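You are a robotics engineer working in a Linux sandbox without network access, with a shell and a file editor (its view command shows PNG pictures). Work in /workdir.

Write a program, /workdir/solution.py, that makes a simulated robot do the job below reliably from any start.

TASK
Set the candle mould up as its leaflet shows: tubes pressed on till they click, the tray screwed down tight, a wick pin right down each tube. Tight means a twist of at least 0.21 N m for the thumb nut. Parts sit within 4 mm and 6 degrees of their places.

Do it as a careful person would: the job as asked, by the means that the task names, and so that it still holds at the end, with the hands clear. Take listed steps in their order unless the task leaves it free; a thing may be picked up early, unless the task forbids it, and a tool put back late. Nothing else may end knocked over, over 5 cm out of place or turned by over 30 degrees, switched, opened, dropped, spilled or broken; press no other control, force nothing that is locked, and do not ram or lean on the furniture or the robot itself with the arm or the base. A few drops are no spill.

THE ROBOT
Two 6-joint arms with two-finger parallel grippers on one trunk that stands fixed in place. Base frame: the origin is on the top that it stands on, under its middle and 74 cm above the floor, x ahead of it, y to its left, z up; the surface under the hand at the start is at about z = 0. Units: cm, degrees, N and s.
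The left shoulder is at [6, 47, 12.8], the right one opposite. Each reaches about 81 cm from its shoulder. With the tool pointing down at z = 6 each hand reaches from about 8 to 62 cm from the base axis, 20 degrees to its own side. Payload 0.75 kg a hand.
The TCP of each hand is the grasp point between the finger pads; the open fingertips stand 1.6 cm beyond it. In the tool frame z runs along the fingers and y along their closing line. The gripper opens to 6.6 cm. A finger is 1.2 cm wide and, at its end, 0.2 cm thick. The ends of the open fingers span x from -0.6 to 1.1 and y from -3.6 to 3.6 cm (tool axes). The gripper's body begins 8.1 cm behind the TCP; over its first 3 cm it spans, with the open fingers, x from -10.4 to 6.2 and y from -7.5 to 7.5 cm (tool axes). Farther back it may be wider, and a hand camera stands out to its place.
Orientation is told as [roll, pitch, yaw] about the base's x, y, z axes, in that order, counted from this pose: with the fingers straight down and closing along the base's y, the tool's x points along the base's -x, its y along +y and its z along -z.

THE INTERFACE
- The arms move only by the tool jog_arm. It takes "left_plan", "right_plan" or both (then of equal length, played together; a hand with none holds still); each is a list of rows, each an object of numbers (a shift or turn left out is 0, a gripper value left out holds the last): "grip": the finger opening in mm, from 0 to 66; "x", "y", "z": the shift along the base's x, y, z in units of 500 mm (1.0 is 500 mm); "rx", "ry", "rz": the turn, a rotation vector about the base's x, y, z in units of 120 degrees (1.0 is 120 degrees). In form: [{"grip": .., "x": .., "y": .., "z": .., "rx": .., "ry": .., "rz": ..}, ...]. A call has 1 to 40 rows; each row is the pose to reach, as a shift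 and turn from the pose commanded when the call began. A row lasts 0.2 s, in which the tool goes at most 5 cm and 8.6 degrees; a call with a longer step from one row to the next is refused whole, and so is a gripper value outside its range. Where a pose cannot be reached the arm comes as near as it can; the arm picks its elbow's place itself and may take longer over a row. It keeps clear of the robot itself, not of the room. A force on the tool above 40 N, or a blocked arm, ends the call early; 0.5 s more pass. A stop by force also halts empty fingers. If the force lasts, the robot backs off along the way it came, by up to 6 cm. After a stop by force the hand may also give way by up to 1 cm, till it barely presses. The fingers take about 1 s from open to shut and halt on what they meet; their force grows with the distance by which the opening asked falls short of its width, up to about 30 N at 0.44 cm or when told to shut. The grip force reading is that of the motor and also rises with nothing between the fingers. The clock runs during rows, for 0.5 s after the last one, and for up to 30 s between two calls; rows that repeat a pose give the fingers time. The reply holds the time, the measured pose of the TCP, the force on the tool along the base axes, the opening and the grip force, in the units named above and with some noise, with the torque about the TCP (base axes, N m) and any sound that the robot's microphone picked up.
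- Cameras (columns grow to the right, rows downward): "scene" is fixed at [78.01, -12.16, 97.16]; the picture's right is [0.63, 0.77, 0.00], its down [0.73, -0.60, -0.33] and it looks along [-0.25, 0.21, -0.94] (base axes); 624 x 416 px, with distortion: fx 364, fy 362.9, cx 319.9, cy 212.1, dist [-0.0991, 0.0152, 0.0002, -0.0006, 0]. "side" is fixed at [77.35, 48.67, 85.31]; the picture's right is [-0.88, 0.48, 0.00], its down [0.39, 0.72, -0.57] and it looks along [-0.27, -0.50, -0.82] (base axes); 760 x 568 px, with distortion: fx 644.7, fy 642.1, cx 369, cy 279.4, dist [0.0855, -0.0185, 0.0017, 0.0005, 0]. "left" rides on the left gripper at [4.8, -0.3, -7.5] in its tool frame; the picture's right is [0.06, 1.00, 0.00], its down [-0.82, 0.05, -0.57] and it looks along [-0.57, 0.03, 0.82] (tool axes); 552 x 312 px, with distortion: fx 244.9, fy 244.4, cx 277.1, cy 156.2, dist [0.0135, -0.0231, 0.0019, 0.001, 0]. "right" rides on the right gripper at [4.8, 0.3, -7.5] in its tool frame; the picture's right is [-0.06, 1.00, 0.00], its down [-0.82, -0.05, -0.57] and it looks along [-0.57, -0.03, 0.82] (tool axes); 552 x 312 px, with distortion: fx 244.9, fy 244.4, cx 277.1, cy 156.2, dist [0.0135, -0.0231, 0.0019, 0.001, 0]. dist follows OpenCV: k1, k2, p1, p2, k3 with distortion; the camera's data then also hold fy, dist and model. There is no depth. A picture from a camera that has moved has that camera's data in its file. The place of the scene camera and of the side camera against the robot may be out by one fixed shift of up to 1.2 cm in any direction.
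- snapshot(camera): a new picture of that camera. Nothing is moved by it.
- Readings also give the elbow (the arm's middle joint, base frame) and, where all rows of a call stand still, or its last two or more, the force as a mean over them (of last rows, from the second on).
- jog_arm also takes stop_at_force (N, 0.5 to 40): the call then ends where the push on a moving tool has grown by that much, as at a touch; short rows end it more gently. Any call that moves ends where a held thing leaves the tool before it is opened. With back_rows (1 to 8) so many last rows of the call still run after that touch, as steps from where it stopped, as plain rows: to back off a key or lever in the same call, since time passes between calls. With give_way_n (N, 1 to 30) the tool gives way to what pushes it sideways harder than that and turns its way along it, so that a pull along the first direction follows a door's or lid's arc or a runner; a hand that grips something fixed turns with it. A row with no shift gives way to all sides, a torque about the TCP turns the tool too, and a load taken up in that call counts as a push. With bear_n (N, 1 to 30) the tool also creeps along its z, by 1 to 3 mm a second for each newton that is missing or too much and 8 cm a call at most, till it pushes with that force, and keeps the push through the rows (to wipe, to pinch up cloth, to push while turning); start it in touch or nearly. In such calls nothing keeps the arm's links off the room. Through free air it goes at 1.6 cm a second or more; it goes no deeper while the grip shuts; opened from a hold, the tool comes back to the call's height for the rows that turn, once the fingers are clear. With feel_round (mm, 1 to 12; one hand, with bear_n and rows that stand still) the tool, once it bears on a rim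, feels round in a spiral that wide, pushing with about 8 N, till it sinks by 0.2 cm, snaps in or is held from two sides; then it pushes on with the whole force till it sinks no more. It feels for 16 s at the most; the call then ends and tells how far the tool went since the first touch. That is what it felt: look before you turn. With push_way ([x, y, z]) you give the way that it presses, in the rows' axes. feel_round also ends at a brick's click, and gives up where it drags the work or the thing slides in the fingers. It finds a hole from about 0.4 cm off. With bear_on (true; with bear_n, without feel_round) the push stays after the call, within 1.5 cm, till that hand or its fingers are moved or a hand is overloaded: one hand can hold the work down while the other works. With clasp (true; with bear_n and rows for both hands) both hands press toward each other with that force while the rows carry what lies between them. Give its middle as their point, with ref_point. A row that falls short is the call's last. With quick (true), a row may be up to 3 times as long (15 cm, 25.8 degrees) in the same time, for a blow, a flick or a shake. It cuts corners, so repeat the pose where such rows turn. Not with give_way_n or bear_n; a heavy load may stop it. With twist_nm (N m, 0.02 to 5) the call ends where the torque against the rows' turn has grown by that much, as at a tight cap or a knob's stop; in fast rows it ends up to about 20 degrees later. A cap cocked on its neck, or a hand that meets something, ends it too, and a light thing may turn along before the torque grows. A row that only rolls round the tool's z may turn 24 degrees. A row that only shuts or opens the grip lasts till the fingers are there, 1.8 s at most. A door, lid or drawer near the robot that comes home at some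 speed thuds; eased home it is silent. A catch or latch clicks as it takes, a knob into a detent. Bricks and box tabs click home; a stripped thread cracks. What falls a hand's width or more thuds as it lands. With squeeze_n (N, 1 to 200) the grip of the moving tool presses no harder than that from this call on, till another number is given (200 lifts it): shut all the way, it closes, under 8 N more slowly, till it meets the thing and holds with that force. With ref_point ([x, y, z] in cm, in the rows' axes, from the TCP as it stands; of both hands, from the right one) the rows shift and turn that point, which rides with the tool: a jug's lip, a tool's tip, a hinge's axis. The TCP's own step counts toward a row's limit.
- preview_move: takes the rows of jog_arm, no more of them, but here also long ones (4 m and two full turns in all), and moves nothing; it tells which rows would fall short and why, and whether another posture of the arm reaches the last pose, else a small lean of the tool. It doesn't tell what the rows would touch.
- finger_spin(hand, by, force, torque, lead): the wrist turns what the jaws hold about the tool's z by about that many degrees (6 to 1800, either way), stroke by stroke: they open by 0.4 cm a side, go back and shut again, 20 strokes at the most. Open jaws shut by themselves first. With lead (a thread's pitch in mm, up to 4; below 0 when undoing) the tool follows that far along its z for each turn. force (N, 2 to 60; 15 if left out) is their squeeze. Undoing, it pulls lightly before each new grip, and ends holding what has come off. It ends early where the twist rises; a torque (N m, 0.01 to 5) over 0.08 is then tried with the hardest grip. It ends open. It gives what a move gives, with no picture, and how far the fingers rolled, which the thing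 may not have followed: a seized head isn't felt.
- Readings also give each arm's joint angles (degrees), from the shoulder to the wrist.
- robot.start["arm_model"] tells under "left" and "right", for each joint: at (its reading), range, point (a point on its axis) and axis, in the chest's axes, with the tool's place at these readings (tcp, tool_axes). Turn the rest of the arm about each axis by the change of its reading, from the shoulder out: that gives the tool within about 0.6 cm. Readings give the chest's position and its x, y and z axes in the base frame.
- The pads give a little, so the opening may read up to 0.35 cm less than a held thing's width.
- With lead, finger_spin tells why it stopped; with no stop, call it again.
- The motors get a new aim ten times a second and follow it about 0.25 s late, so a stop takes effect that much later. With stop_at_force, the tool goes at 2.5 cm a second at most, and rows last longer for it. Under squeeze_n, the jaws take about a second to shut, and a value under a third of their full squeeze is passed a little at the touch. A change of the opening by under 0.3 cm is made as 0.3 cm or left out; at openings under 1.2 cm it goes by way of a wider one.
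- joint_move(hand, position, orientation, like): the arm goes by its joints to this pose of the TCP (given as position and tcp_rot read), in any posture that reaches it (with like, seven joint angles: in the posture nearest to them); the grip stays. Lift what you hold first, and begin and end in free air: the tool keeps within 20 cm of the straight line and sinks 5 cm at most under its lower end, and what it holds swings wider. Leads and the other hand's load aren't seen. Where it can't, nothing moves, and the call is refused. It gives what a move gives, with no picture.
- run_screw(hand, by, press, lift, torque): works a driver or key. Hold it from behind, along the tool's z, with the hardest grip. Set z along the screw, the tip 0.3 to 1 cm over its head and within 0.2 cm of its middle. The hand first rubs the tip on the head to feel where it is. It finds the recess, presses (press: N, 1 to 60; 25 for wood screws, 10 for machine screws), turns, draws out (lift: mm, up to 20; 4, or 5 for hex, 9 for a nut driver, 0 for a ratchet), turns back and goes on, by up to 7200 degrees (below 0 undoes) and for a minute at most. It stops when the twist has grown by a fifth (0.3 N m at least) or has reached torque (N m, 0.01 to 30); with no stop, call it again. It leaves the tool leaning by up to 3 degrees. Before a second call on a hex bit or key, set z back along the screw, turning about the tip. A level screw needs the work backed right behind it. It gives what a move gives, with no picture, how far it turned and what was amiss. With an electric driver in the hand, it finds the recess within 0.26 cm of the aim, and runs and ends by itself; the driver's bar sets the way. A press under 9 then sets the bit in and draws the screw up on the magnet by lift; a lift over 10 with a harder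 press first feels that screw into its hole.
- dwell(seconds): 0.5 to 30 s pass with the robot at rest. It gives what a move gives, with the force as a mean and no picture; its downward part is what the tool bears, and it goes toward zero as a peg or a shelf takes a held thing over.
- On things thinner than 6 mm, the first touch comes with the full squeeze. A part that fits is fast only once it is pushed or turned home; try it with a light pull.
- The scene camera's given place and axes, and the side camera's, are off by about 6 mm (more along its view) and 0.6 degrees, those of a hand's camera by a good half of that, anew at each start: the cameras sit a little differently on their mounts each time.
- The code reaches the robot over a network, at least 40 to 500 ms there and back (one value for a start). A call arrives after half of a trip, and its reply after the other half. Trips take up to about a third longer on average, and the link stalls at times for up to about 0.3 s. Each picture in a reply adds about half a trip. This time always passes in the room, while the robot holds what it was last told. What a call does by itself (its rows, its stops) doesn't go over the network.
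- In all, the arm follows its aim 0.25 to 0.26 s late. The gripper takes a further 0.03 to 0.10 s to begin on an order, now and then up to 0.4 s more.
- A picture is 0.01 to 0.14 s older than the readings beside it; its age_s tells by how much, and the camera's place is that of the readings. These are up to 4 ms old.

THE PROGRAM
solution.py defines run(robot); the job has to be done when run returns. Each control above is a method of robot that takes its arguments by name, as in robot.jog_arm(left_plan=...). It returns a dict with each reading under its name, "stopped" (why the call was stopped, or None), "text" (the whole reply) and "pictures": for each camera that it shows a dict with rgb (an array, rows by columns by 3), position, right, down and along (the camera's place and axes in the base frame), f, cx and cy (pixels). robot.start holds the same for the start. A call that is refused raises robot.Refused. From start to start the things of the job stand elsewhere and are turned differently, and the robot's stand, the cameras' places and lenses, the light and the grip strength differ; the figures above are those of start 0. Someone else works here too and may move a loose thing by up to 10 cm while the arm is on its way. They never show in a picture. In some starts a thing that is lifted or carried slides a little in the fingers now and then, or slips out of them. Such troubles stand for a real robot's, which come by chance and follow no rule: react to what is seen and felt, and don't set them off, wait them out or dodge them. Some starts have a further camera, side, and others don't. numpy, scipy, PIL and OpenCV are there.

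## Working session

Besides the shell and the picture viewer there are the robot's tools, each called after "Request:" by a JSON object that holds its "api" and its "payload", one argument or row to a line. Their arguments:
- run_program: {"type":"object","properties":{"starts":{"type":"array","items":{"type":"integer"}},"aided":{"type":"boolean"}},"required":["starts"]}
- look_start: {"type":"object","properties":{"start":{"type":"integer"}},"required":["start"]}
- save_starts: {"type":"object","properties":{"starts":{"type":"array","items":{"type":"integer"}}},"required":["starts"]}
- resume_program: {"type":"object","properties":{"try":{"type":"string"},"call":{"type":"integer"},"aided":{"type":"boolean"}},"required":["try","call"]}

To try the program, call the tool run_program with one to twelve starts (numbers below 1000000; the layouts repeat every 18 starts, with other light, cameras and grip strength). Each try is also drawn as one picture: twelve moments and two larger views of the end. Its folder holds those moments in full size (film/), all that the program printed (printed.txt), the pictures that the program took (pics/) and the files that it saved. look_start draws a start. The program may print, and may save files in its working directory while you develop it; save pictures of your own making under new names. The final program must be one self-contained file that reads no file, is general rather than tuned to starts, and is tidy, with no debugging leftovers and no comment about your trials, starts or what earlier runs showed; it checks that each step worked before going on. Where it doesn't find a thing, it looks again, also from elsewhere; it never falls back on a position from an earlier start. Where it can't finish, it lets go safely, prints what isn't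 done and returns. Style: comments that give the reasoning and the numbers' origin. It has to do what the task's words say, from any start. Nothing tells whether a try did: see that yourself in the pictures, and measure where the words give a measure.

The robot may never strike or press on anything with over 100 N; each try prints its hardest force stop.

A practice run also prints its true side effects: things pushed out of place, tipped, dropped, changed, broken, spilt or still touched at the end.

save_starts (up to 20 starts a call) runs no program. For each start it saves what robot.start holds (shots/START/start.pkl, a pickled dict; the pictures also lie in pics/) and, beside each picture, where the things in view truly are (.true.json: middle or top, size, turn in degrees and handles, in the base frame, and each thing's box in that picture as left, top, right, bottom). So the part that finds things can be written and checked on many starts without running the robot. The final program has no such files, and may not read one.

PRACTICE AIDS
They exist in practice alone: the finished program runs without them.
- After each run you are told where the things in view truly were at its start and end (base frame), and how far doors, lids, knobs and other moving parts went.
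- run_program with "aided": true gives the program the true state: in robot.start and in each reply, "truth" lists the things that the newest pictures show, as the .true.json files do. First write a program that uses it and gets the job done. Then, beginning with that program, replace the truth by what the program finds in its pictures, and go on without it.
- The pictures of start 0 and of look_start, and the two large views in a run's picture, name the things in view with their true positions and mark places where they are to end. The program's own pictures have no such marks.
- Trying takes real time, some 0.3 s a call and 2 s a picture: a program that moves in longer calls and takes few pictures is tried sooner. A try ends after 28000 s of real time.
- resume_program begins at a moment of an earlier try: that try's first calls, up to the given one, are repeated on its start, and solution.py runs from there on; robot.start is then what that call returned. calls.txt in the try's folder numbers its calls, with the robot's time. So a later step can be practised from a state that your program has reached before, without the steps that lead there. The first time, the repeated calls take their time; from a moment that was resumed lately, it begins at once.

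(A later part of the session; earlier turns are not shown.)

```bash
cd /workdir; cat src/d_arm.py
```

```text
# ---------------------------------------------------------------------------------------------
# An arm has three sets of joint angles: where it is told to go (aim), what it reads (q), and
# where it truly is. Friction and sag part the first two, the filter's unknowns the last two.
# ---------------------------------------------------------------------------------------------
STICTION = np.array([0.13, 0.5, 0.42, 0.2, 0.25, 0.25])  # degrees that a joint stops short
BINDING = np.array([0.0, 0.07, 0.0, 0.0, 0.0, 0.0])  # and so much more for each N m of load
SOFTNESS = np.array([0.0, 0.135, 0.115, 0.5, 0.3, 0.0])  # degrees that it sags for a N m
GIVE = np.array([0.6, 0.17, 0.14, 1.6, 0.75, 1.6])  # degrees that it yields to a N m of pressing
SCATTER = np.array([0.04, 0.2, 0.1, 0.09, 0.09, 0.09])  # degrees by which a short move errs
SLACK = np.array([0.1, 0.12, 0.15, 0.2, 0.22, 0.2])  # degrees of error that vary with posture


def read_pose(reply, side):
    roll, pitch, yaw = reply[side + "_tcp_rot"]
    return pose(rot_z(yaw) @ rot_y(pitch) @ rot_x(roll) @ DOWN, reply[side + "_position"])


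class Arm:
    def __init__(self, belief, side, start):
        self.belief, self.side = belief, side
        self.load, self.width = None, 0.0  # what it holds, and how wide that is between the pads
        self.origin = None  # where it took that from
        self.exit = None  # while it is among things, the way by which it can leave
        self.told, self._kin = (Kinematics(start["arm_model"][side], start["chest position"]) for _ in "ab")
        # The unknowns: where the shoulder is (cm), each joint's zero, and its slack (degrees).
        self.state = np.zeros(15)
        self.span = belief.enrol(self, np.r_[0.7, 0.7, 0.3, 0.6, 0.6, 0.6, 2, 2.2, 2.2, SLACK])
        self.q = self.told.joints(read_pose(start, side))
        self.aim, self.lost = self.q.copy(), True
        self.short = np.zeros((2, 6))  # how much more lead each joint has needed lately, either way
        self._pose, self.sighted = None, False
        self.fingers = Thing(belief, "fingers", fingers_shape())
        self.fingers.put(self.pose, doubt(0.02, 0.1), self)
        self.read(start)

    def read(self, reply):
        """Take a new reading. Joints and pose are both rounded, to 0.1 degrees and 0.1 mm;
        together they tell more. The farther the joints went, the more of their slack is new."""
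        self.opening, self.squeeze = reply[self.side + "_opening"], reply[self.side + "_gripper_force"]
        self.force = np.array(reply[self.side + "_contact_force"])
        self.torque = np.array(reply[self.side + "_ft_torque"])
        q, m = np.array(reply[self.side + "_joint angles"])[REAL_JOINTS], read_pose(reply, self.side)
        rough, trust = self.told.forward(q), np.repeat((7, 1 / DEG), 3)
        rows = trust[:, None] * twists(pose(place=-m[:3, 3])) @ self.told.joint_twists(q) * DEG
        off = trust * np.r_[m[:3, 3] - rough[:3, 3], turn_vector(m[:3, :3] @ rough[:3, :3].T)]
        q = q + np.linalg.solve(rows.T @ rows + np.eye(6), rows.T @ off)
        keep = np.exp(-np.abs(q - self.q) / 25 - np.abs(q - self.q).max() / 100)
        slack, cov = slice(self.span.stop - 6, self.span.stop), self.belief.cov
        cov[slack] *= keep[:, None]
        cov[:, slack] *= keep
        cov[slack, slack] += np.diag((1 - keep ** 2) * SLACK ** 2)
        self.q, self.state = q, np.r_[self.state[:9], self.state[9:] * keep]

    @property
    def kin(self):
        self._kin.shoulder = self.told.shoulder + self.state[:3]
        return self._kin

    @property
    def error(self):
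        return self.state[3:9] + self.state[9:]

    @property
    def true(self):
        return self.q + self.error

    @property
    def pose(self):
        if self._pose is None or self._pose[0] is not self.q or self._pose[1] is not self.state:
            self._pose = self.q, self.state, self.kin.forward(self.true)
        return self._pose[2]

    def correct(self, delta):
        self.state = self.state + delta

    def since(self, state):
        return self.state - state

    def jacobian(self):
        j, joints = np.zeros((6, len(self.belief.cov))), self.kin.joint_twists(self.true) * DEG
        j[:, self.span] = np.hstack([np.eye(6, 3), joints, joints])
        return j

    def weight(self, q):
        """Gravity's torque on each joint in N m, with the links as three point masses (kg)."""
        tool, elbow, wrist, _ = self.told.links(q)
        masses = ((0.9, (self.told.shoulder + 2 * elbow) / 3, 2), (0.8, (elbow + 2 * wrist) / 3, 3),
                  (0.9, apply(tool, (0, 0, -12)), 6))
        columns, total = self.told.joint_twists(q), np.zeros(6)
        for mass, at, n in masses:
            total[:n] -= 0.098 * mass * (columns[2] + np.cross(columns[3:].T, at)[:, 2])[:n]
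        return total

    def stiction(self, q):
        return STICTION + BINDING * np.abs(self.weight(q))

    def lead(self, q, way):
        """The aim that brings the joints to rest at q when they come that way."""
        return q + way * self.stiction(q) - SOFTNESS * self.weight(q)

    def leeway(self, true):
        return self.told.leeway(true - self.error)

    def reach(self, m, leeway=3):
        """The true joints for a pose of the tool, or None if it is out of reach."""
        q = self.kin.joints(m)
        return q if q is not None and self.leeway(q) >= leeway else None

    def strain(self, q):
        """What a posture costs. With the elbow nearly straight, the robot reads forces that
        aren't there and stops."""
        return max(0, (55 - q[2]) / 12) ** 2 + max(0, (20 - self.leeway(q)) / 8) ** 2

    def parts(self, opening=None, load=True):
        """The hand and what it holds, as balls in the tool's frame."""
        balls = hand_balls(self.opening if opening is None else opening)
        return np.vstack([balls, carried(self.load, self.load.state)]) if load and self.load else balls

    def balls(self, true, parts):
        tool, elbow, wrist, _ = self.kin.links(true)
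        t = np.linspace(0, 1, 7)[:-1, None]
        links = np.vstack([self.kin.shoulder + t[2:] * (elbow - self.kin.shoulder), elbow + t * (wrist - elbow)])
        return np.c_[np.vstack([links, apply(tool, parts[:, :3])]), np.r_[np.full(LINKS, 4.2), parts[:, 3]]]


LINKS = 10  # balls along the upper arm and forearm
TRUNK = 12.0  # the robot keeps its arms so far from its own axis


def carried(thing, grip):
    balls = thing.shape.balls()
    return np.c_[apply(grip, balls[:, :3]), balls[:, 3]]


def between(balls, others):
    return (cdist(balls[:, :3], others[:, :3]) - others[:, 3]).min(1) - balls[:, 3]


class Trouble(Exception):
    """A step didn't work as planned; the caller looks again and tries anew."""


class Rig:
    """The robot with its cameras, and the things on the table."""

    def __init__(self, robot):
        start = robot.start
        self.robot, self.belief, self.things = robot, Belief(), []
        self.random, self.clicks = np.random.default_rng(0), 0
        self.arms = {side: Arm(self.belief, side, start) for side in ("left", "right")}
        self.cameras, self.samples = {}, {}
        for name, picture in start["pictures"].items():  # the doubts are those that are told
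            if name in self.arms:
                mount = inverse(read_pose(start, name)) @ given_pose(picture)
                self.cameras[name] = Frame(self.belief, mount, doubt((0.25, 0.25, 0.4), 0.4), self.arms[name])
            else:
                self.cameras[name] = Frame(self.belief, given_pose(picture), doubt((0.8, 0.8, 1.2), 0.6))

    def add(self, name, shape, kind=None):
        self.things.append(Thing(self.belief, name, shape, kind))
        return self.things[-1]

    def other(self, arm):
        return self.arms["left" if arm.side == "right" else "right"]

    def call(self, name, **arguments):
        reply = getattr(self.robot, name)(**arguments)
        for arm in self.arms.values():
            arm.read(reply)
        self.clicks += any(sound in str(reply.get("heard")) for sound in ("snap", "click"))
        return reply

    # -- looking --------------------------------------------------------------------------------

    def view(self, name, picture=None):
        picture = picture or self.robot.snapshot(camera=name)["pictures"][name]
        own, view = self.arms.get(name), View(picture, self.cameras[name])
        if own and not own.sighted and own.opening > OPEN - 0.05:
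            # The open fingers show how the camera sits on its hand, to 0.3 mm.
            own.sighted = (fit(self.belief, view, [own.fingers], least=0.7)[own.fingers] or 0) >= 0.7
        self.samples[name] = view if not own or own.opening > OPEN - 0.05 else self.samples[name]
        view.hiders = [(thing, inverse(thing.pose)) for thing in self.things if thing.found]
        for arm in self.arms.values():
            if arm is own:
                for corners in finger_outlines(arm.opening):
                    hull = cv2.convexHull(view.project(apply(arm.pose, corners)).astype(np.int32))
                    cv2.fillPoly(view.covered, [hull], 1)
                view.covered = cv2.dilate(view.covered, np.ones((9, 9), np.uint8))
            else:
                balls = arm.balls(arm.true, arm.parts(load=False))
                view.balls = np.vstack([view.balls, balls * (1, 1, 1, 1.3)])
        return view

    def vantages(self, arm, points, distances, slopes, avoid=None, dislike=lambda sight: 0):
        """Postures from which the arm's camera sees these points, the best one first. `avoid`
        holds balls where the other arm is yet to go, `dislike` prices a line of sight."""
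        mount, other, target = self.cameras[arm.side].state, self.other(arm), points.mean(0)
        options = []  # the picture is free between the fingers and, 17 degrees up, beyond their tips
        for far, slope, azimuth, roll, up in itertools.product(
                distances, slopes, range(0, 360, 20), range(0, 360, 45), (0, 17)):
            axes = leaning(azimuth, 90 - slope, roll)
            q = arm.reach(pose(axes @ rot_x(-up), target - far * axes[:, 2]) @ inverse(mount), 8)
            if q is not None:
                options.append((arm.strain(q) + far / 8 + dislike(axes[:, 2]) + norm(q - arm.true) / 300, q))
        probe, rated = copy.copy(self.samples[arm.side]), []
        probe.hiders = [(thing, inverse(thing.pose)) for thing in self.things if thing.found]
        probe.balls = other.balls(other.true, other.parts(load=False)) * (1, 1, 1, 1.3)
        for cost, q in sorted(options, key=lambda option: option[0]):
            if len(rated) >= 4 and cost > rated[3][0]:
                break
            balls = arm.balls(q, arm.parts(OPEN))
            if self.gaps(arm, balls).min() > 3 and (avoid is None or between(balls, avoid).min() > 4.5):
                probe.pose = arm.kin.forward(q) @ mount
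                rated.append((cost + 10 * (1 - probe.shows(points).mean()), q))
                rated.sort(key=lambda option: option[0])
        return [q for _, q in rated[:4]]

    # -- keeping clear --------------------------------------------------------------------------

    def gaps(self, arm, balls, but=(), alone=False, soft=()):
        """From each ball to the table, the trunk, the things and, unless `alone`, the other arm. The
        `soft` things roll or slide aside, and may be nudged by 0.7 cm."""
        flat = balls.reshape(-1, 4)
        gap = np.minimum(flat[:, 2], np.hypot(flat[:, 0], flat[:, 1]) - TRUNK) - flat[:, 3]
        for thing in self.things:
            if thing.found and thing not in but and thing is not arm.load:
                m = thing.pose
                near = np.linalg.norm(flat[:, :3] - apply(m, thing.middle), axis=1) - flat[:, 3] < thing.radius + 4
                if near.any():
                    off = thing.shape.distance(apply(inverse(m), flat[near, :3])) - flat[near, 3]
                    gap[near] = np.minimum(gap[near], np.maximum(off, 0.07 + off / 10) if thing in soft else off)
        if not alone:
            other = self.other(arm)
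            gap = np.minimum(gap, between(flat, other.balls(other.true, other.parts(load=False))) - 1.5)
        return gap.reshape(balls.shape[:-1])

    def clearance(self, arm, path, parts=None, **options):
        parts = arm.parts() if parts is None else parts
        return self.gaps(arm, np.array([arm.balls(q, parts) for q in path]), **options).min(1)

    def route(self, arm, goal, but=()):
        """Corners of a clear path in joint space. It keeps 3 cm off everything, which covers
        the joints' lag, except near its ends; it tries the direct way, then higher ones."""
        start = arm.true
        ends = self.clearance(arm, [start, goal], but=but)
        places = [arm.balls(q, arm.parts())[:, :3] for q in (start, goal)]

        def clear(a, b):
            path = np.linspace(a, b, int(np.abs((b - a) * (1, 1, 0.8, 0.4, 0.4, 0.3)).max() / 1.5) + 2)
            balls = np.array([arm.balls(q, arm.parts()) for q in path])
            off = [np.linalg.norm(balls[..., :3] - p, axis=2).max(1) for p in places]
            need = np.minimum(3, np.minimum(ends[0] + off[0] / 6, ends[1] + off[1] / 6) - 0.6)
            return (self.gaps(arm, balls, but).min(1) >= need).all()

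        def raised(q, by, wild):
            m = arm.kin.forward(q)
            back = unit((arm.kin.shoulder - m[:3, 3]) * (1, 1, 0))
            for pull in (0, 0.4, 0.8):
                above = arm.reach(shifted(m, by * (UP + pull * back)), 0)
                if above is not None:
                    break
            else:
                above = q - (0, by, 0, 0, 0, 0)
            above = above + wild * self.random.standard_normal(6) * (1, 1, 1, 2, 2, 2)
            return above if arm.leeway(above) >= 0 else q

        options = [(a, b, 0) for a in (0, 5, 12, 22) for b in (0, 5, 12, 22)]
        options.sort(key=sum)
        options += [(*self.random.uniform(3, 35, 2), wild) for wild in np.linspace(2, 25, 80)]
        for up, down, wild in options:
            corners = [start, raised(start, up, wild), raised(goal, down, wild), goal]
            if all(clear(corners[k], corners[k + 1]) for k in (1, 0, 2)):
                return corners
        raise Trouble("no clear way for the %s arm" % arm.side)

    # -- moving ---------------------------------------------------------------------------------

    def play(self, arm, aims, grip=None, **options):
        """Send aims as rows, cut finely enough for the limits on a row and on a call."""
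        rows, last = [], arm.aim
        for aim in aims:
            for n in itertools.count(int(np.abs(aim - last).max() / 7) + 1):
                steps = np.linspace(last, aim, n + 1)
                poses = [arm.told.forward(q) for q in steps]
                if (np.max([apart(a, b) for a, b in zip(poses, poses[1:])], 0) < (4, 8)).all():
                    break
            rows, last = rows + list(steps[1:]), aim
        while True:
            base, plan = arm.told.forward(arm.aim), []
            for aim in rows[:40]:
                m = arm.told.forward(aim)
                row = np.r_[(m[:3, 3] - base[:3, 3]) / 50, turn_vector(m[:3, :3] @ base[:3, :3].T) / DEG / 120]
                if plan and max(norm(row[:3]), norm(row[3:])) > 1:
                    break
                plan.append(dict(zip(("x", "y", "z", "rx", "ry", "rz"), row.tolist())))
                if grip is not None:
                    plan[-1]["grip"] = float(np.clip(10 * grip, 0, 66))
            reply = self.call("jog_arm", **{arm.side + "_plan": plan}, **options)
            arm.aim, rows = rows[len(plan) - 1], rows[len(plan):]
            if reply["stopped"] or "bear_n" in options or "give_way_n" in options:
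                arm.aim, arm.lost = arm.q.copy(), True
            for holder in self.arms.values():
                if holder.load and (holder.opening < holder.width - min(0.5, holder.width / 2)
                                    or holder is arm and "left the tool" in str(reply["stopped"])):
                    thing, holder.load = holder.load, None
                    thing.lose()
                    raise Trouble("the %s slipped out of the fingers" % thing.name)
            if reply["stopped"] or not rows:
                return reply

    def regain(self, arm):
        """After a stop the robot's own aim is unknown; joint_move names it outright."""
        if arm.lost:
            aim = arm.lead(arm.q, 0)
            m = arm.told.forward(aim)
            try:
                self.call("joint_move", hand=arm.side, position=m[:3, 3].tolist(),
                          orientation=Rotation.from_matrix(m[:3, :3] @ DOWN).as_euler("xyz", True).tolist(),
                          like=np.insert(aim, 2, 0).tolist())
                arm.aim, arm.lost = aim, False
            except self.robot.Refused:
                pass

    def follow(self, arm, path, relax=True, **options):
        """Go along true joint angles, with the aim leading each joint by its friction. At the
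        end the lead is taken back, or the joints would creep on by a millimetre a second."""
        aims, last, way = [], arm.q, np.zeros(6)
        for true in path:
            q = true - arm.error
            way = np.where(np.abs(q - last) > 0.02, np.sign(q - last), way)
            if np.abs(q - last).max() > 8:
                aims.append(arm.lead(last + (q - last) / 50, way))
            aims.append(arm.lead(q, way))
            last = q
        return self.play(arm, aims + [aims[-1]] * 2 + [arm.lead(last, 0)] * relax, **options)

    def travel(self, arm, goal, but=(), grip=None):
        """Go to true joint angles through free air. Friction alone can stop a call, so a stop
        ends it only if it comes twice at the same place."""
        stops = []
        while True:
            corners = self.route(arm, goal, but)
            if arm.lost and self.clearance(arm, corners[:1], but=but)[0] > 1.5:
                self.regain(arm)
            path = [b for a, b in zip(corners, corners[1:]) if np.abs(b - a).max() > 0.01]
            if not path or not self.follow(arm, path, grip=grip)["stopped"]:
                return
            stops.append(arm.pose)
            if len(stops) > 3 or any(apart(m, arm.pose)[0] < 3 for m in stops[:-1]):
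                raise Trouble("the %s arm was stopped on its way" % arm.side)

    def glide(self, arm, goal, step=1.5, **options):
        """Go straight to a true pose, by `step` cm a row. With the elbow nearly straight,
        friction alone can stop it; then it tries again."""
        for _ in range(3):
            far, angle = apart(arm.pose, goal)
            n = int(max(far, angle / 4) / step) + 1
            path = [arm.reach(blend(arm.pose, goal, (k + 1) / n), -2) for k in range(n)]
            if any(q is None for q in path):
                raise Trouble("out of the %s arm's reach" % arm.side)
            if not self.follow(arm, path, **options)["stopped"]:
                return
            if arm.q[2] > 40:
                break
        raise Trouble("the %s hand met something" % arm.side)

    def settle(self, arm, goal, within, at=None, weights=(1, 1, 1, 3, 3, 3), tries=5):
        """Close in on a true pose by the readings. The miss is taken at the point `at`, with
        weights on its shifts and turns (cm a radian). Every joint that moves adds its own
        scatter, so only those are moved that gain more than that. Tells the miss that is left."""
        weigh = np.diag(weights) @ twists(pose(place=-(goal[:3, 3] if at is None else at)))
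        for left in range(tries, -1, -1):
            target = arm.reach(goal, -2)
            if target is None:
                raise Trouble("out of the %s arm's reach" % arm.side)
            columns = weigh @ arm.kin.joint_twists(arm.true) * DEG
            miss = columns @ (target - arm.true)
            if norm(miss) < within or not left:
                return norm(miss)
            best, noise = (np.inf,), np.linalg.norm(columns, axis=0) * SCATTER
            for chosen in list(itertools.product((0, 1), repeat=6))[1:]:
                some = columns * chosen
                step = np.linalg.solve(some.T @ some + np.eye(6) * 0.02 ** 2, some.T @ miss)
                best = min(best, (norm(some @ step - miss) ** 2 + norm(noise * chosen) ** 2, list(step)))
            way, q = np.sign(best[1]), arm.q + best[1]
            aim = arm.lead(q, way) + way * arm.short[(way > 0) * 1, range(6)]
            if self.play(arm, [aim] * 3 + [arm.lead(q, 0)])["stopped"]:
                raise Trouble("the %s hand met something" % arm.side)
            arm.short[(way > 0) * 1, range(6)] += 0.4 * (way * (q - arm.q)).clip(-0.4, 0.4)

    def sink(self, arm, point, depth):
        """Lower a point by a short way, as straight as can be. Near the shoulder's own height, that
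        joint does it alone, while friction holds the others exactly where they are."""
        way = (twists(pose(place=-point)) @ arm.kin.joint_twists(arm.true))[:3, 1] * DEG
        if norm(way[:2]) > 0.06 * abs(way[2]):
            return self.glide(arm, shifted(arm.pose, -depth * UP), step=0.4)
        steps = np.linspace(0, depth, int(abs(depth) / 0.3) + 2)[1:]
        if self.follow(arm, [arm.true - np.eye(6)[1] * d / way[2] for d in steps])["stopped"]:
            raise Trouble("the %s hand met something" % arm.side)

    def press(self, arm, point, pushes, travel):
        """Push straight down at a point of the tool with these forces in turn, till there is a
        click or it has sunk by `travel`. Left to itself, the soft wrist would give way sideways
        and tip the work over; so each joint is told its share, and what still strays is led back."""
        goal, clicks, extra = arm.pose, self.clicks, np.zeros(6)
        for push in [*pushes, 0]:
            sunk = apply(goal, point)[2] - apply(arm.pose, point)[2]
            push *= self.clicks == clicks and sunk < travel and not arm.lost
            q = arm.kin.joints(shifted(goal, -sunk * UP)) - arm.error
            share = -push / 100 * (twists(pose(place=-apply(arm.pose, point))) @ arm.kin.joint_twists(arm.true))[2]
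            extra = (extra + 0.6 * (q - arm.q)) * (push > 0)
            self.play(arm, [arm.lead(q, (share / 2).clip(-1, 1)) + GIVE * share + extra] * 4)
            if not push:
                return

    def grip(self, arm, opening):
        return self.play(arm, [arm.aim], grip=opening)
```

```bash
cd /workdir; cat src/e_find.py src/f_bench.py
```

```text
# ---------------------------------------------------------------------------------------------
# Finding things: every way of lying is tried at every place, in all pictures at once; the best
# guesses are then fitted, and one is believed only if the pictures have most of its edges.
# ---------------------------------------------------------------------------------------------
TABLE = (14, 78, -64, 64)  # x and y from, to: what the two arms can reach in front of them


def ground(rig, thing, places, margin=0.0):
    """The height of what a thing would rest on at these places; NaN under the leaflet."""
    height = np.zeros(len(places))
    for under in rig.things:
        if under.found and under is not thing and under.shape.boxes and not isinstance(under.parent, Arm):
            x, y, z = apply(inverse(under.pose), places).T
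            corner = under.shape.boxes[0][1]
            if under.name == "leaflet":  # its flap reaches 20 cm back
                height[(np.abs(x) < corner[0] + 1) & (0 < y) & (np.hypot(y, z) < 21)] = np.nan
            elif not thing.shape.boxes:
                over = (np.abs(x) < corner[0] - margin) & (np.abs(y) < corner[1] - margin)
                height = np.maximum(height, over * (under.place[2] + corner[2]))
    return height


def rest(rig, thing):
    """A loose thing touches the ground somewhere, which tells its distance better than its size."""
    points = apply(thing.pose, thing.shape.points)
    gaps = points[:, 2] - ground(rig, thing, points * (1, 1, 0), 0.3)
    gaps = np.where(gaps > -0.5, gaps, points[:, 2])  # beside a board, not in it
    if gaps.min() < 0.5 and not thing.shape.boxes and not thing.parent:
        rig.belief.learn(thing.shifts(points[gaps.argmin()])[2:], [-gaps.min()], [0.06])


def sweep(rig, views, thing, poses, region, step):
    """Scores and poses of the best places. Over a tile a thing's outline keeps its looks."""
    side, paint, guesses = 12 if len(views) > 1 else 20, thing.shape.paint, []
    tile = grid(np.arange(0, side, step), np.arange(0, side, step), [0])
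    for x, y in itertools.product(*(np.arange(a, b - 1, side) + side / 2 for a, b in (region[:2], region[2:]))):
        offsets = tile - tile.mean(0)
        offsets[:, 2] = ground(rig, thing, offsets + (x, y, 0))
        offsets = offsets[np.isfinite(offsets[:, 2])]
        scores = np.zeros((len(poses), len(offsets)))
        for view in views:
            middle = apply(poses[0], thing.middle) + (x, y, 0)
            depth, at = (middle - view.eye) @ view.pose[:3, 2], view.project(middle + offsets)
            if depth < 8 or not ((at > -20) & (at < view.size + 20)).all(1).any():
                continue
            moves = (at - view.project(middle)).astype(np.float32)[:, None]
            blur = min((1.2, 2.5, 5), key=lambda b: abs(b - 0.7 * step * view.focal[0] / depth))
            for score, m in zip(scores, poses):
                trace = Trace(view, thing, shifted(m, (x, y, 0)))
                if trace.weight > 3:
                    pick = np.searchsorted(np.cumsum(trace.weights), (np.arange(48) + 0.5) / 48 * trace.weight)
                    score += view.nearness(paint, blur, view.way(trace.normals[pick]),
                                           trace.uv[pick].astype(np.float32) + moves).mean(1)
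                    for sign, spots in zip((0.8, -0.8), trace.spots()):
                        at = view.project(spots[::len(spots) // 24 + 1]).astype(np.float32) + moves
                        score += sign * view.painted(paint, at).sum(1) / max(1, at.shape[1])
        for k in np.argsort(-scores, axis=None)[:100]:
            which, where = divmod(k, len(offsets))
            guesses.append((scores[which, where], shifted(poses[which], offsets[where] + (x, y, 0))))
    kept = []
    for score, m in sorted(guesses, key=lambda g: -g[0])[:600]:  # of near guesses, two unlike ones
        close = [other for _, other in kept if norm(other[:3, 3] - m[:3, 3]) < 0.7 * thing.radius + 0.8]
        if len(close) < 2 and all(apart(m, other) > (1.2, 0) or apart(m, other)[1] > 20 for other in close):
            kept.append((score, m))
    return [m for score, m in kept if score > 0.3 * kept[0][0]]


def backing(views, thing):
    """How well the views bear a thing out where it is thought to be, 0 to 1."""
    traces = [t for view in views for t in gather(view, [thing])[0]]
    weights = np.sqrt([t.weight for t in traces])
    return weights @ [t.support() * (0.4 + 0.6 * t.colour()) for t in traces] / (weights.sum() + 1)


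def overlap(a, b):
    """How deep thing a lies in thing b. A tube may stand round a peg."""
    points = np.vstack([a.shape.spots, a.middle])
    return -b.shape.distance(apply(inverse(b.pose) @ a.pose, points)).min()


def ways_of_lying(thing):
    """Groups of poses over the origin, the doubt about such a guess, and the search's step."""
    def round_about(yaws, tilt=0, x=0.0, z=0.0):
        return [pose(rot_z(yaw)) @ pose(rot_y(tilt), (x, 0, z)) for yaw in yaws]

    if thing.name == "leaflet":  # it leans back, toward the robot
        return ([[m @ pose(rot_x(-LEAFLET_LEAN)) for m in round_about(range(54, 127, 3))]],
                doubt((5, 5, 0.01), (1.5, 0.01, 3)), 0.8)
    if thing.name == "tube":  # on its side or on end
        return ([round_about(range(0, 180, 6), 90, z=TUBE_RADIUS[thing.kind]), round_about([0], z=TUBE_LENGTH / 2)],
                doubt((5, 5, 0.2), (3, 3, 5)), 0.5)
    if thing.name == "nut":  # flat; leaning on a board's edge, or on its rim
        return ([round_about([0], z=NUT_HEIGHT / 2),
                 [m for tilt, z in ((22, 1.1), (45, 1.5), (90, 1.5)) for m in round_about(range(0, 360, 30), tilt, z=z)]],
                doubt((5, 5, 0.3), 8), 0.4)
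    if thing.name == "pin":  # on its tip and its head, or still in its block
        return ([round_about(range(0, 360, 4), 87, -PIN_LENGTH / 2, 0.15), round_about([0])],
                doubt((5, 5, 0.2), (3, 3, 4)), 0.4)
    yaws = range(0, 360 if thing.name == "pin board" else 180, 6 if "board" in thing.name else 4)
    if thing.name == "foot" and thing.pose[:3, 3].any():  # its seats keep their ends
        yaws = np.arange(-88, 90, 4) + heading(thing.pose[:, 0])
    return [round_about(yaws)], doubt((5, 5, 0.005), (0.01, 0.01, 3)), 0.6


def find(rig, views, wanted, region, least):
    """Look for these things, which are of one name, and put down those that show."""
    for view in views:
        view.hiders = [(thing, None) for thing in rig.things if thing.found and not thing.parent in wanted]
        gather(view, [])
    views = sorted(views, key=lambda view: view.eye[2] / view.focal[0])
    bare, saved, tried = [view.leftovers() for view in views], rig.belief.save(), []

    def try_at(thing, m):
        thing.put(m, ways_of_lying(thing)[1])
        for view in views:
            fit(rig.belief, view, [thing], least=0.35, within=0.4)
        rest(rig, thing)

    for thing in {thing.kind: thing for thing in wanted}.values():
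        groups, _, step = ways_of_lying(thing)
        for poses in groups:
            for m in sweep(rig, bare, thing, poses, region, step)[:3 + (len(wanted) if len(poses) > 1 else 0)]:
                try_at(thing, m)
                tried.append((backing(views, thing), thing.kind, thing.pose))
                rig.belief.restore(saved)
                thing.found = False
    # A slim tube's outline fits the bright part of a stout one, but not the other way round.
    for support, kind, m in sorted(tried, key=lambda t: -t[0] * (1.2 if t[1] == "stout" else 1)):
        for thing in [t for t in wanted if t.kind == kind and not t.found and support > least][:1]:
            thing.put(m, ways_of_lying(thing)[1])
            thing.found = not any(max(overlap(thing, other), overlap(other, thing)) > 0.5 for other in rig.things
                                  if other.found and thing not in (other, other.parent))
            if thing.found:
                try_at(thing, m)
    return tried


# ---------------------------------------------------------------------------------------------
# Keeping track of the things of the job.
# ---------------------------------------------------------------------------------------------
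PARKED = np.array([-10.0, -25, 90, 0, 80, 0])  # joints: folded back, out of all cameras' way


def square(middle, half):
    return middle[0] - half, middle[0] + half, middle[1] - half, middle[1] + half


class Bench(Rig):
    def __init__(self, robot):
        super().__init__(robot)
        self.leaflet, self.foot, self.tray = (self.add(*part) for part in (
            ("leaflet", leaflet_shape()), ("foot", foot_shape()), ("tray", tray_shape())))
        self.tube_board = self.add("tube board", tube_board_shape())
        self.pin_board = self.add("pin board", pin_board_shape())
        # One more than there are of each kind, so that a mistaken one doesn't crowd out a true one.
        self.tubes = [self.add("tube", tube_shape(kind), kind) for kind in ("slim", "stout") * 3]
        self.nuts = [self.add("nut", nut_shape()) for _ in range(3)]
        self.pins = [self.add("pin", pin_shape()) for _ in range(4)]
        self.fixed = [name for name in self.cameras if name not in self.arms]

    def landmarks(self):
        """Large things that rest on the table; the arms are corrected by them."""
        return [thing for thing in (self.foot, self.tray, self.tube_board, self.pin_board)
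                if thing.found and thing.parent not in self.arms.values()]

    def look(self, name, *things, least=0.3):
        """Take a picture; fit the landmarks to it, and then these things one by one."""
        view = self.view(name)
        view.verdict = fit(self.belief, view, [t for t in self.landmarks() if t not in things])
        for thing in things:
            view.verdict.update(fit(self.belief, view, [thing], least))
        return view

    def review(self, name):
        """Look, and seek anew the landmarks that aren't where they were."""
        view = self.look(name)
        for thing, support in view.verdict.items():
            if support is not None and support < 0.3 and not thing.parent and Trace(view, thing).weight > 30:
                self.seek_nearby(thing, [view])
        return view

    def seek_nearby(self, thing, views):
        """Someone may have moved it by 10 cm. If it doesn't show, it is left where it was."""
        saved, thing.found = self.belief.save(), False
        views = views + [self.look(name) for name in self.fixed if views[0].camera is not self.cameras[name]]
        find(self, views, [thing], square(thing.place, 12), 0.4)
        if thing.found:
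            return True
        self.belief.restore(saved)
        thing.found = True
        return False

    def park(self, *arms):
        for arm in arms or self.arms.values():
            if np.abs(arm.true - PARKED).max() > 5:
                self.travel(arm, PARKED, grip=None if arm.load else OPEN)

    def go(self, arm, goal, **options):
        """Travel, with the other arm parked first if it is in the way."""
        other = self.other(arm)
        try:
            if between(arm.balls(goal, arm.parts()), other.balls(other.true, other.parts())).min() > 6:
                return self.travel(arm, goal, **options)
        except Trouble:
            pass
        self.park(other)
        self.travel(arm, goal, **options)

    def overlook(self, point, distances=(32, 38), slopes=(90, 75, 60, 45), arm=None):
        """Bring a hand camera over a point, and tell what it sees; None if neither gets there."""
        points = point + grid((-10, 0, 10), (-10, 0, 10), [0])
        for arm in [arm] if arm else sorted(self.arms.values(), key=lambda a: norm(a.kin.shoulder - point)):
            if not arm.load:
                for q in self.vantages(arm, points, distances, slopes, dislike=lambda sight: 3 + 3 * sight[2])[:2]:
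                    try:
                        self.go(arm, q, grip=OPEN)
                        return self.review(arm.side)
                    except Trouble:
                        pass

    def hunt(self, pool, near, enough):
        """Look over the table, outward from `near`, for things of one name till `enough` gives a
        result. What was known of the loose ones in sight is dropped: they roll, or someone moves them."""
        wide = [self.review(name) for name in self.fixed]
        spots = [p for p in near * (1, 1, 0) + grid(np.arange(-4, 5) * 18, np.arange(-7, 8) * 18, [2])
                 if TABLE[0] < p[0] < TABLE[1] and TABLE[2] < p[1] < TABLE[3]]
        for thing in pool:
            thing.found = thing.found and (thing.parent is not None or np.abs(thing.place - near)[:2].max() > 15)
        for spot in sorted(spots, key=lambda p: norm(p - near)):
            view = self.overlook(spot)
            if view:
                find(self, [view] + wide, [thing for thing in pool if not thing.found], square(spot, 18), 0.33)
                result = enough()
                if result:
                    return result
        raise Trouble("no %s is to be seen where a hand can take it" % pool[0].name)

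    def survey(self):
        """Find the large things from above before anything moves, then let each hand's camera
        see the foot from two sides, which shows how its joints read wrong."""
        start = [self.view(name, picture) for name, picture in self.robot.start["pictures"].items()]
        wide = [view for view in start if view.camera is self.cameras["scene"]]
        large = [self.leaflet, self.foot, self.tube_board, self.pin_board, self.tray]
        for second in (False, True):
            for thing in large:
                if not thing.found:
                    find(self, wide, [thing], TABLE, 0.35)
            for arm in self.arms.values():
                self.regain(arm)
            self.park()
            wide = [self.look(name) for name in self.fixed]
        for thing in large[1:]:
            if not thing.found:
                self.hunt([thing], self.foot.place if self.foot.found else np.array([45.0, 0, 0]), lambda: thing.found)
        for pin, hole in zip(self.pins, PIN_HOLES):
            pin.put(self.pin_board.pose @ pose(None, (*hole, BOARD_TOP)), doubt(0.05, 1), self.pin_board)
        for arm in self.arms.values():
            for distances, slopes in (((36,), (90, 75, 60)), ((24,), (50, 35))):
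                self.overlook(self.foot.place + 2 * UP, distances, slopes, arm)
            self.park(arm)
```

```bash
cd /workdir; cat src/g_plan.py src/h_hand.py
```

```text
# ---------------------------------------------------------------------------------------------
# Choosing how to take a thing: the grip has to suit both where it lies and where it is to go.
# ---------------------------------------------------------------------------------------------
PAD_MIDDLE = 0.3  # the pads' middle along the tool's x
HOVER = 7.0  # from this far off the hand takes a last look
SPINS = [pose(rot_z(a)) for a in range(0, 360, 15)]
FLIP = pose(rot_x(180))
# How far a thing is lifted off its place, and from how far over its goal it is lowered.
RISES = {"tube": (6, 4), "tray": (4, 6.5), "nut": (4, 4), "pin": (6.5, 11)}
DETOUR = 6  # what it costs to set a thing down and take it anew

Grip = collections.namedtuple("Grip", "cost pose width")  # the tool in the thing's frame
Stance = collections.namedtuple("Stance", "cost pose way")  # the tool there; its way to and fro
Plan = collections.namedtuple("Plan", "cost arm thing grip take give goal")


class Place:
    """Where a thing is to go: a pose in the frame of a base, or else on the table."""

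    def __init__(self, base, at, kind=None):
        self.base, self.at, self.kind = base, np.array(at, float), kind
        self.thing, self.fast = None, False  # what is in it, and whether that is clicked or tight

    @property
    def pose(self):
        return (self.base.pose if self.base else np.eye(4)) @ pose(None, self.at)


def grip_at(point, tilt, roll, depth, azimuth=0):
    """The tool in a thing's frame, with this point of it between the pads, `depth` beyond the TCP."""
    return pose(leaning(azimuth, tilt, roll), point) @ pose(None, (-PAD_MIDDLE, 0, -depth))


def low_grip(x, y, floor, tilt, roll, azimuth=0):
    """A grip whose fingertips stay 3 mm above the height `floor`, on which the thing rests."""
    return grip_at((x, y, floor + 0.3 + 0.7 * math.cos(tilt * DEG) + 0.55 * math.sin(tilt * DEG)),
                   tilt, roll, 0.9, azimuth)


def width(thing):
    return 2 * {"tube": TUBE_RADIUS.get(thing.kind), "nut": NUT_RADIUS, "pin": PIN_HEAD_RADIUS,
                "tray": TRAY_WIDTH / 2}[thing.name]


def grips(thing, poor):
    """The ways to hold it. A grip's tilt is the one that it will have on the mould."""
    leans, across = list(itertools.product((0, 10, 20, 30, 40, 50, 60, 70), (0, 180))), width(thing)
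    if thing.name == "tube":  # pressing is the harder for the wrist, the more it is tilted
        places = [(z, 1.15) for z in (3.7, 2.5, 0.5, -1.5)] + [(3.7, 0.5)] if poor else [(2.5, 0.5), (0.5, 0.5)]
        return [Grip((tilt / 60) ** 2 + abs(2.5 - z) / 3 + (roll == 0) / 2, grip_at((0, 0, z), tilt, roll, depth), across)
                for tilt in range(25, 76 + 10 * poor, 10) for roll in (0, 180) for z, depth in places]
    if thing.name == "tray":  # across both walls, or by one; it is light enough to be held at an end
        holds = [(x, y, 0) for x in ((6, 9) if poor else (0, 3, 7)) for y in (0, -2.62, 2.62)]
        holds += [(10, y, 90 * way) for y in ((-1.4, 1.4) if poor else (0,)) for way in (-1, 1)]
        return [Grip((tilt / 50) ** 2 + (x / 4) ** 2 + (y != 0 or azimuth != 0) / 2,
                     low_grip(-x, y, TRAY_FLOOR, tilt + 5 * poor, roll, azimuth), TRAY_WALL if y or azimuth else across)
                for tilt, roll in leans for x, y, azimuth in holds]
    if thing.name == "nut":
        return [Grip((tilt / 30) ** 2, low_grip(0, 0, -NUT_HEIGHT / 2, tilt, roll), across) for tilt, roll in leans]
    return [Grip((tilt / 60) ** 2, grip_at((0, 0, PIN_LENGTH - 0.9), tilt, roll, 0.9), across) for tilt, roll in leans]


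def likenesses(thing, m, flips=False):
    """The poses in which the thing looks just as it does in this one."""
    if thing.name == "tray":
        return [m, m @ SPINS[12]]
    if abs(m[2, 2]) < 0.99:  # let one of them have the hand straight above
        m = m @ pose(rot_z(heading(-m[2, :2])))
    return [m @ flip @ spin for flip in (np.eye(4), FLIP)[:1 + (flips and thing.name != "pin")] for spin in SPINS]


class Planner(Bench):
    def crowding(self, arm, poses, parts, but):
        """What it costs to be so near to things. The farther a part of the arm is from the
        fingertips, the more room it needs."""
        joints = [arm.reach(m, 0) for m in poses]
        if any(q is None for q in joints):
            return np.inf
        balls = np.array([arm.balls(q, parts) for q in joints])
        need = 0.25 + 0.1 * np.linalg.norm(balls[0, :, :3] - poses[0][:3, 3], axis=1)
        soft = [thing for thing in self.tubes + self.nuts if thing.parent is None]
        gaps = self.gaps(arm, balls, but, alone=True, soft=soft)
        tight = (2 - gaps / need).clip(0) ** 2
        return np.inf if gaps.min() < 0 else tight.max() + 0.05 * tight.sum() / len(poses)

    def stance(self, arm, poses, opening, rise, bound=np.inf, but=()):
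        """The cheapest of these tool poses from which the hand can also go up by `rise`."""
        options, parts, best = [], hand_balls(min(OPEN, opening)), Stance(bound, None, None)
        for m in poses:
            q = arm.reach(m) if m[2, 2] < 0.1 and abs(m[2, 1]) < 0.75 else None
            above = None if q is None else arm.reach(shifted(m, rise * UP))
            if above is not None:
                options.append((max(arm.strain(q), arm.strain(above)) + 4 * m[2, 1] ** 2, m))
        for cost, m in sorted(options, key=lambda option: option[0]):
            if cost < best.cost:
                cost += self.crowding(arm, [m], parts, but)
            for extra, way in enumerate((-m[:3, 2], unit(UP - m[:3, 2]), UP)):
                if cost + extra / 3 < best.cost:
                    path = [shifted(m, way * d) for d in (1.5, 3, 5, HOVER)]
                    total = cost + extra / 3 + self.crowding(arm, path, parts, but)
                    best = Stance(total, m, way) if total < best.cost else best
        return best

    def extend(self, plans, m, giving, bound=np.inf, every=False):
        """Add to each plan a stance for taking or giving its thing in pose m. Tells the plans that
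        cost less than `bound`, the cheapest first; unless `every`, only that one counts."""
        longer, thing = [], plans[0].thing if plans else None
        poses = plans and likenesses(thing, m, flips=not giving)
        for plan in plans:
            if plan.cost < bound:
                stance = self.stance(plan.arm, [m @ plan.grip.pose for m in poses], plan.grip.width + 1.6 - 0.6 * giving,
                                     RISES[thing.name][giving], bound - plan.cost, [thing] * (not np.allclose(m, thing.pose)))
                if stance.pose is not None:
                    longer.append(plan._replace(cost=plan.cost + stance.cost, **{"give" if giving else "take": stance}))
                    bound = bound if every else longer[-1].cost
        return sorted(longer, key=lambda plan: plan.cost)

    def endings(self, blanks, goals):
        """The ways to give a thing at the goals. Those far from the thing's side of the table
        come first: a filled place is in the hand's way."""
        thing = blanks[0].thing
        shoulder = min((arm.kin.shoulder for arm in self.arms.values()), key=lambda s: norm(s - thing.place))
        order = sorted(goals, key=lambda goal: -norm(goal.pose[:3, 3] - shoulder))
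        plans = [plan._replace(cost=plan.cost + 9 * skipped * (thing.name != "nut"), goal=goal)
                 for skipped, goal in enumerate(order) if goal.kind == thing.kind
                 for plan in self.extend(blanks, goal.pose, True, every=True)]
        return sorted(plans, key=lambda plan: plan.cost)

    def spots(self, thing):
        """Poses for a small thing to stand on bare wood, 4 cm clear of all else and of the edge."""
        places = grid(np.arange(26, 67, 5), np.arange(-50, 51, 5), [0])
        room = np.min([other.shape.distance(apply(inverse(other.pose), places + UP)) for other in self.things
                       if other.found and other is not thing], 0)
        view = self.samples["scene"]
        rings = view.project(places[:, None] + grid((-4, -2, 0, 2, 4), (-4, -2, 0, 2, 4), [0]))
        bare = (view.painted("wood", rings) > 0.4).mean(1) > 0.9
        places = places[bare & (room > 4) & (ground(self, self.nuts[0], places) == 0)]
        height = {"tube": TUBE_LENGTH / 2, "nut": NUT_HEIGHT / 2}.get(thing.name)
        return [pose(None, place + height * UP) for place in self.random.permutation(places) if height]

    def choose(self, pool, goals, poor=False):
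        """The best plan for any loose thing of the pool, or None. Its goal is one of the given
        ones, or else a place on the table from which the thing is to be taken anew."""
        kinds = [goal.kind for goal in goals]
        blanks = {thing: [Plan(grip.cost, arm, thing, grip, None, None, None) for arm in self.arms.values()
                          for grip in grips(thing, False) + grips(thing, True) * poor]
                  for thing in pool if thing.found and thing.parent in (None, self.pin_board) and thing.kind in kinds}
        endings = {thing: self.endings(plans, goals) for thing, plans in blanks.items()}
        best = Plan(np.inf, *[None] * 6)
        for thing, plans in endings.items():
            best = (self.extend(plans, thing.pose, False, best.cost) or [best])[0]
        for thing, plans in endings.items():
            spare = best.cost - DETOUR - (plans[0].cost if plans else np.inf)
            beginnings = self.extend(blanks[thing], thing.pose, False, spare, every=True) if spare > 0 else []
            for spot in self.spots(thing) if beginnings else ():
                for first in self.extend(beginnings, spot, True, best.cost - DETOUR - plans[0].cost)[:1]:
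                    for second in self.extend(plans, spot, False, best.cost - DETOUR - first.cost)[:1]:
                        best = first._replace(cost=first.cost + second.cost + DETOUR, goal=Place(None, spot[:3, 3]))
        if not poor and (not best.arm or max(best.take.cost, best.give.cost) > 6):
            return self.choose(pool, goals, True)
        return best if best.arm else None


# ---------------------------------------------------------------------------------------------
# Taking a thing, and putting it into its place.
# ---------------------------------------------------------------------------------------------
class Handler(Planner):
    def inspect(self, arm, thing):
        """From close by: is it there, and is a tube of the kind that it seemed? Tells which."""
        view, m = self.review(arm.side), thing.pose
        kinds = [thing] + [t for t in self.tubes if thing in self.tubes and not t.found and t.kind != thing.kind][:1]
        saved, results, parent = self.belief.save(), [], thing.parent
        for kind, again in itertools.product(kinds, (False, True)):
            thing.found = False
            view.hiders = [(t, None) for t in self.things if t.found]
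            lying = kind is not thing and abs(m[2, 2]) < 0.7
            doubts = doubt((1, 1, 0.25), (4, 4, 7)) if again else doubt((0.3, 0.3, 0.15), 3)
            kind.put(shifted(m, UP * (width(kind) - width(thing)) / 2 * lying),
                     np.minimum(doubts, ways_of_lying(kind)[1]), parent)
            fit(self.belief, view, [kind])
            support = Trace(view, kind).support()
            odds = backing([view], kind) + support - 0.15 * norm(kind.place - m[:3, 3]) - 0.2 * (kind is not thing)
            results.append((odds, support, kind, self.belief.save()))
            self.belief.restore(saved)
            kind.found = False
        _, support, kind, state = max(results, key=lambda result: result[0])
        if support < 0.45:
            thing.lose()
            return None
        self.belief.restore(state)
        kind.found = True
        rest(self, kind)
        return kind

    def take(self, plan):
        """Tells False if the thing isn't as the plan has it; nothing is touched then."""
        arm, thing, way, grip = plan.arm, plan.thing, plan.take.way, plan.grip.pose
        thing.relabel(inverse(thing.pose) @ plan.take.pose @ inverse(grip))
        was = thing.pose
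        self.go(arm, arm.reach(shifted(plan.take.pose, HOVER * way), 0), grip=OPEN)
        if self.inspect(arm, thing) is not thing or (np.array(apart(was, thing.pose)) > (0.8, 8)).any():
            return False
        arm.exit, arm.width = way, plan.grip.width
        self.glide(arm, shifted(thing.pose @ grip, 3.5 * way), grip=min(OPEN, arm.width + 1.6))
        thing.loosen(np.minimum(doubt(0.15, 1.5), ways_of_lying(thing)[1]))
        if (self.look(arm.side, thing).verdict[thing] or 0) < 0.3:
            raise Trouble("the %s has moved" % thing.name)
        rest(self, thing)
        self.settle(arm, shifted(thing.pose @ grip, 3.5 * way), 0.3, tries=2)
        for back in (0.8, 0):
            self.glide(arm, shifted(thing.pose @ grip, back * way), step=0.8)
            self.settle(arm, shifted(thing.pose @ grip, back * way), 0.15, tries=2)
        self.grip(arm, 0)
        if not -min(0.45, arm.width / 2) < arm.opening - arm.width < 0.25:
            raise Trouble("the fingers closed to %.1f cm on the %s" % (arm.opening, thing.name))
        # The pads centre it and square it up; along them it stays where it was.
        held = inverse(arm.pose) @ thing.pose
        held[:3, :3] = swing(held[:3, :3] @ grip[:3, 1], (0, 1, 0)) @ held[:3, :3]
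        held[1, 3] -= apply(held, grip[:3, 3])[1]
        thing.put(arm.pose @ held, doubt((0.25, 0.08, 0.25), (1.5, 3, 1.5)), arm, arm.pose[:3, :3])
        arm.load, arm.origin = thing, was
        self.glide(arm, shifted(arm.pose, RISES[thing.name][0] * UP), step=0.8)  # off a peg, out of a hole
        arm.exit = None
        self.look_at_load(arm, [arm.side], 1)
        return True

    def fetch(self, pool, near, goals):
        """Get one of the pool's things into a hand, in a grip that suits one of the goals."""
        plan = None
        for _ in range(8):
            plan = plan and self.choose(pool, goals) or self.hunt(pool, near, lambda: self.choose(pool, goals))
            near = plan.thing.place
            if self.take(plan):
                if plan.goal.base:
                    return plan
                self.put_down(plan.arm, plan.goal.pose)
        raise Trouble("no %s came into a hand" % pool[0].name)

    def look_at_load(self, arm, cameras, slid):
        """It may have slid along the pads or turned between them, by about `slid` times 3 mm.
        The own camera is so near that it sees the load well or not at all."""
        axes, thing = arm.pose[:3, :3], arm.load
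        for scale in (slid, 4):
            thing.loosen(doubt((0.3, 0.03, 0.3), (0.7, 4, 0.7)) * scale, axes, arm.pose[:3, 3])
            seen = [self.look(name, thing, least=0.55 if name == arm.side else 0.35).verdict[thing] for name in cameras]
            seen = [support for support in seen if support is not None] or [0]
            if (min if scale == 1 else max)(seen) > 0.45:  # a first look has to satisfy all cameras
                return
        raise Trouble("the %s isn't in the fingers as it should be" % thing.name)

    def aligned(self, arm, target):
        """The tool's pose that puts its load there, turning a round one as little as can be."""
        m = arm.load.pose
        if arm.load is self.tray:
            m = min(likenesses(self.tray, target), key=lambda option: apart(option, m)[1])
        else:
            m = pose(swing(m[:3, 2], target[:3, 2]) @ m[:3, :3], target[:3, 3])
        return m @ inverse(arm.load.state)

    def bring(self, arm, target):
        """Carry the load to above the target. Tells the stance in which it is to be let go."""
        thing, rise = arm.load, RISES[arm.load.name][1]
        poses = [m @ inverse(thing.state) for m in likenesses(thing, target)]
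        give = self.stance(arm, poses, arm.width + 1, rise, but=[thing])
        if give.pose is None:
            raise Trouble("the %s can't be put in place as it is held" % thing.name)
        self.go(arm, arm.reach(shifted(give.pose, rise * UP), 0))
        return give

    def watch(self, arm, points, poses, across):
        """Have the other hand's camera look at these points, from clear of these poses of the
        tool and across the line of sight of the camera `across`. Tells the cameras to use."""
        other, sight = self.other(arm), unit((points.mean(0) - self.cameras[across].place) * (1, 1, 0))
        joints = [q for q in (arm.reach(m, 0) for m in poses) if q is not None]
        avoid = np.vstack([arm.balls(q, arm.parts(OPEN)) for q in joints + [arm.true]])
        dislike = 1.5 if across == arm.side else 6
        for q in self.vantages(other, points, (17, 21, 26), (20, 35, 50), avoid, lambda s: dislike * (s @ sight) ** 2):
            try:
                self.travel(other, q, grip=OPEN)
                self.review(other.side)
                return [other.side, arm.side]
            except Trouble:
                if not arm.load:
                    raise
        self.park(other)
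        return [arm.side] + self.fixed

    def line_up(self, arm, cameras, target, height, fit):
        """Look and correct till the load is `height` over the target. Tells the doubt about where
        its tips are."""
        for _ in range(5):
            goal = shifted(self.aligned(arm, target.pose), height * UP)
            at, weights = apply(goal @ arm.load.state, fit.tips).mean(0), (1, 1, 0.3, fit.lever, fit.lever, fit.span)
            if self.settle(arm, goal, fit.within, at, weights, tries=0) < fit.within:
                break
            if apart(arm.pose, goal)[0] > 0.6:
                self.glide(arm, goal, step=0.8)
            if self.settle(arm, goal, 0.7 * fit.within, at, weights) > 0.4:
                raise Trouble("something holds the %s back" % arm.load.name)
            self.look_at_load(arm, cameras, 0.1)
        rows = [arm.load.shifts(tip, target.base)[:2] for tip in apply(arm.load.pose, fit.tips)]
        return math.sqrt(max(np.linalg.eigvalsh(r @ self.belief.cov @ r.T)[-1] for r in rows))

    def height(self, thing, target, fit):
        return (apply(inverse(target.pose) @ thing.pose, fit.tips) - fit.tips)[:, 2].max()

    def enter(self, arm, target, fit, tries=5):
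        """Carry the load over its place and start it into it. A camera tells little about the
        distance along its line of sight, so in doubt, or after a miss, it looks from another side."""
        give, thing, across = self.bring(arm, target.pose), arm.load, arm.side
        arm.exit = give.way
        for attempt in range(tries):
            points = apply(target.pose, fit.mouth)
            cameras = self.watch(arm, points, [shifted(give.pose, d * give.way) for d in (0, HOVER)], across)
            across = cameras[0]
            self.look_at_load(arm, cameras, 0.1 if attempt == 1 else 1)
            if self.line_up(arm, cameras, target, fit.entry + fit.gap, fit) > fit.within / 2 and not attempt:
                continue
            self.sink(arm, points.mean(0), fit.gap + fit.dip)
            self.look_at_load(arm, cameras, 0.4)
            if self.height(thing, target, fit) < fit.entry - fit.dip / 2:
                return cameras
            self.sink(arm, points.mean(0), -fit.gap - 0.3)
        raise Trouble("the %s doesn't go into its place" % thing.name)

    def let_go(self, arm, parent=None):
        """Open the fingers just enough, and leave by the way that was planned."""
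        thing, arm.load = arm.load, None
        if thing:
            thing.put(thing.pose, doubt(0.15, 2), parent)
        self.grip(arm, min(OPEN, arm.width + 1))
        way, arm.exit = arm.exit, None
        self.glide(arm, shifted(arm.pose, HOVER * way))

    def put_down(self, arm, spot):
        """Stand the load on the table. The arm is soft, so it may aim 1 mm too low."""
        arm.exit = self.bring(arm, spot).way
        self.look_at_load(arm, [arm.side], 1)
        for height in (0.7, -0.1):
            self.glide(arm, shifted(self.aligned(arm, spot), height * UP), step=0.6)
        self.let_go(arm)
```

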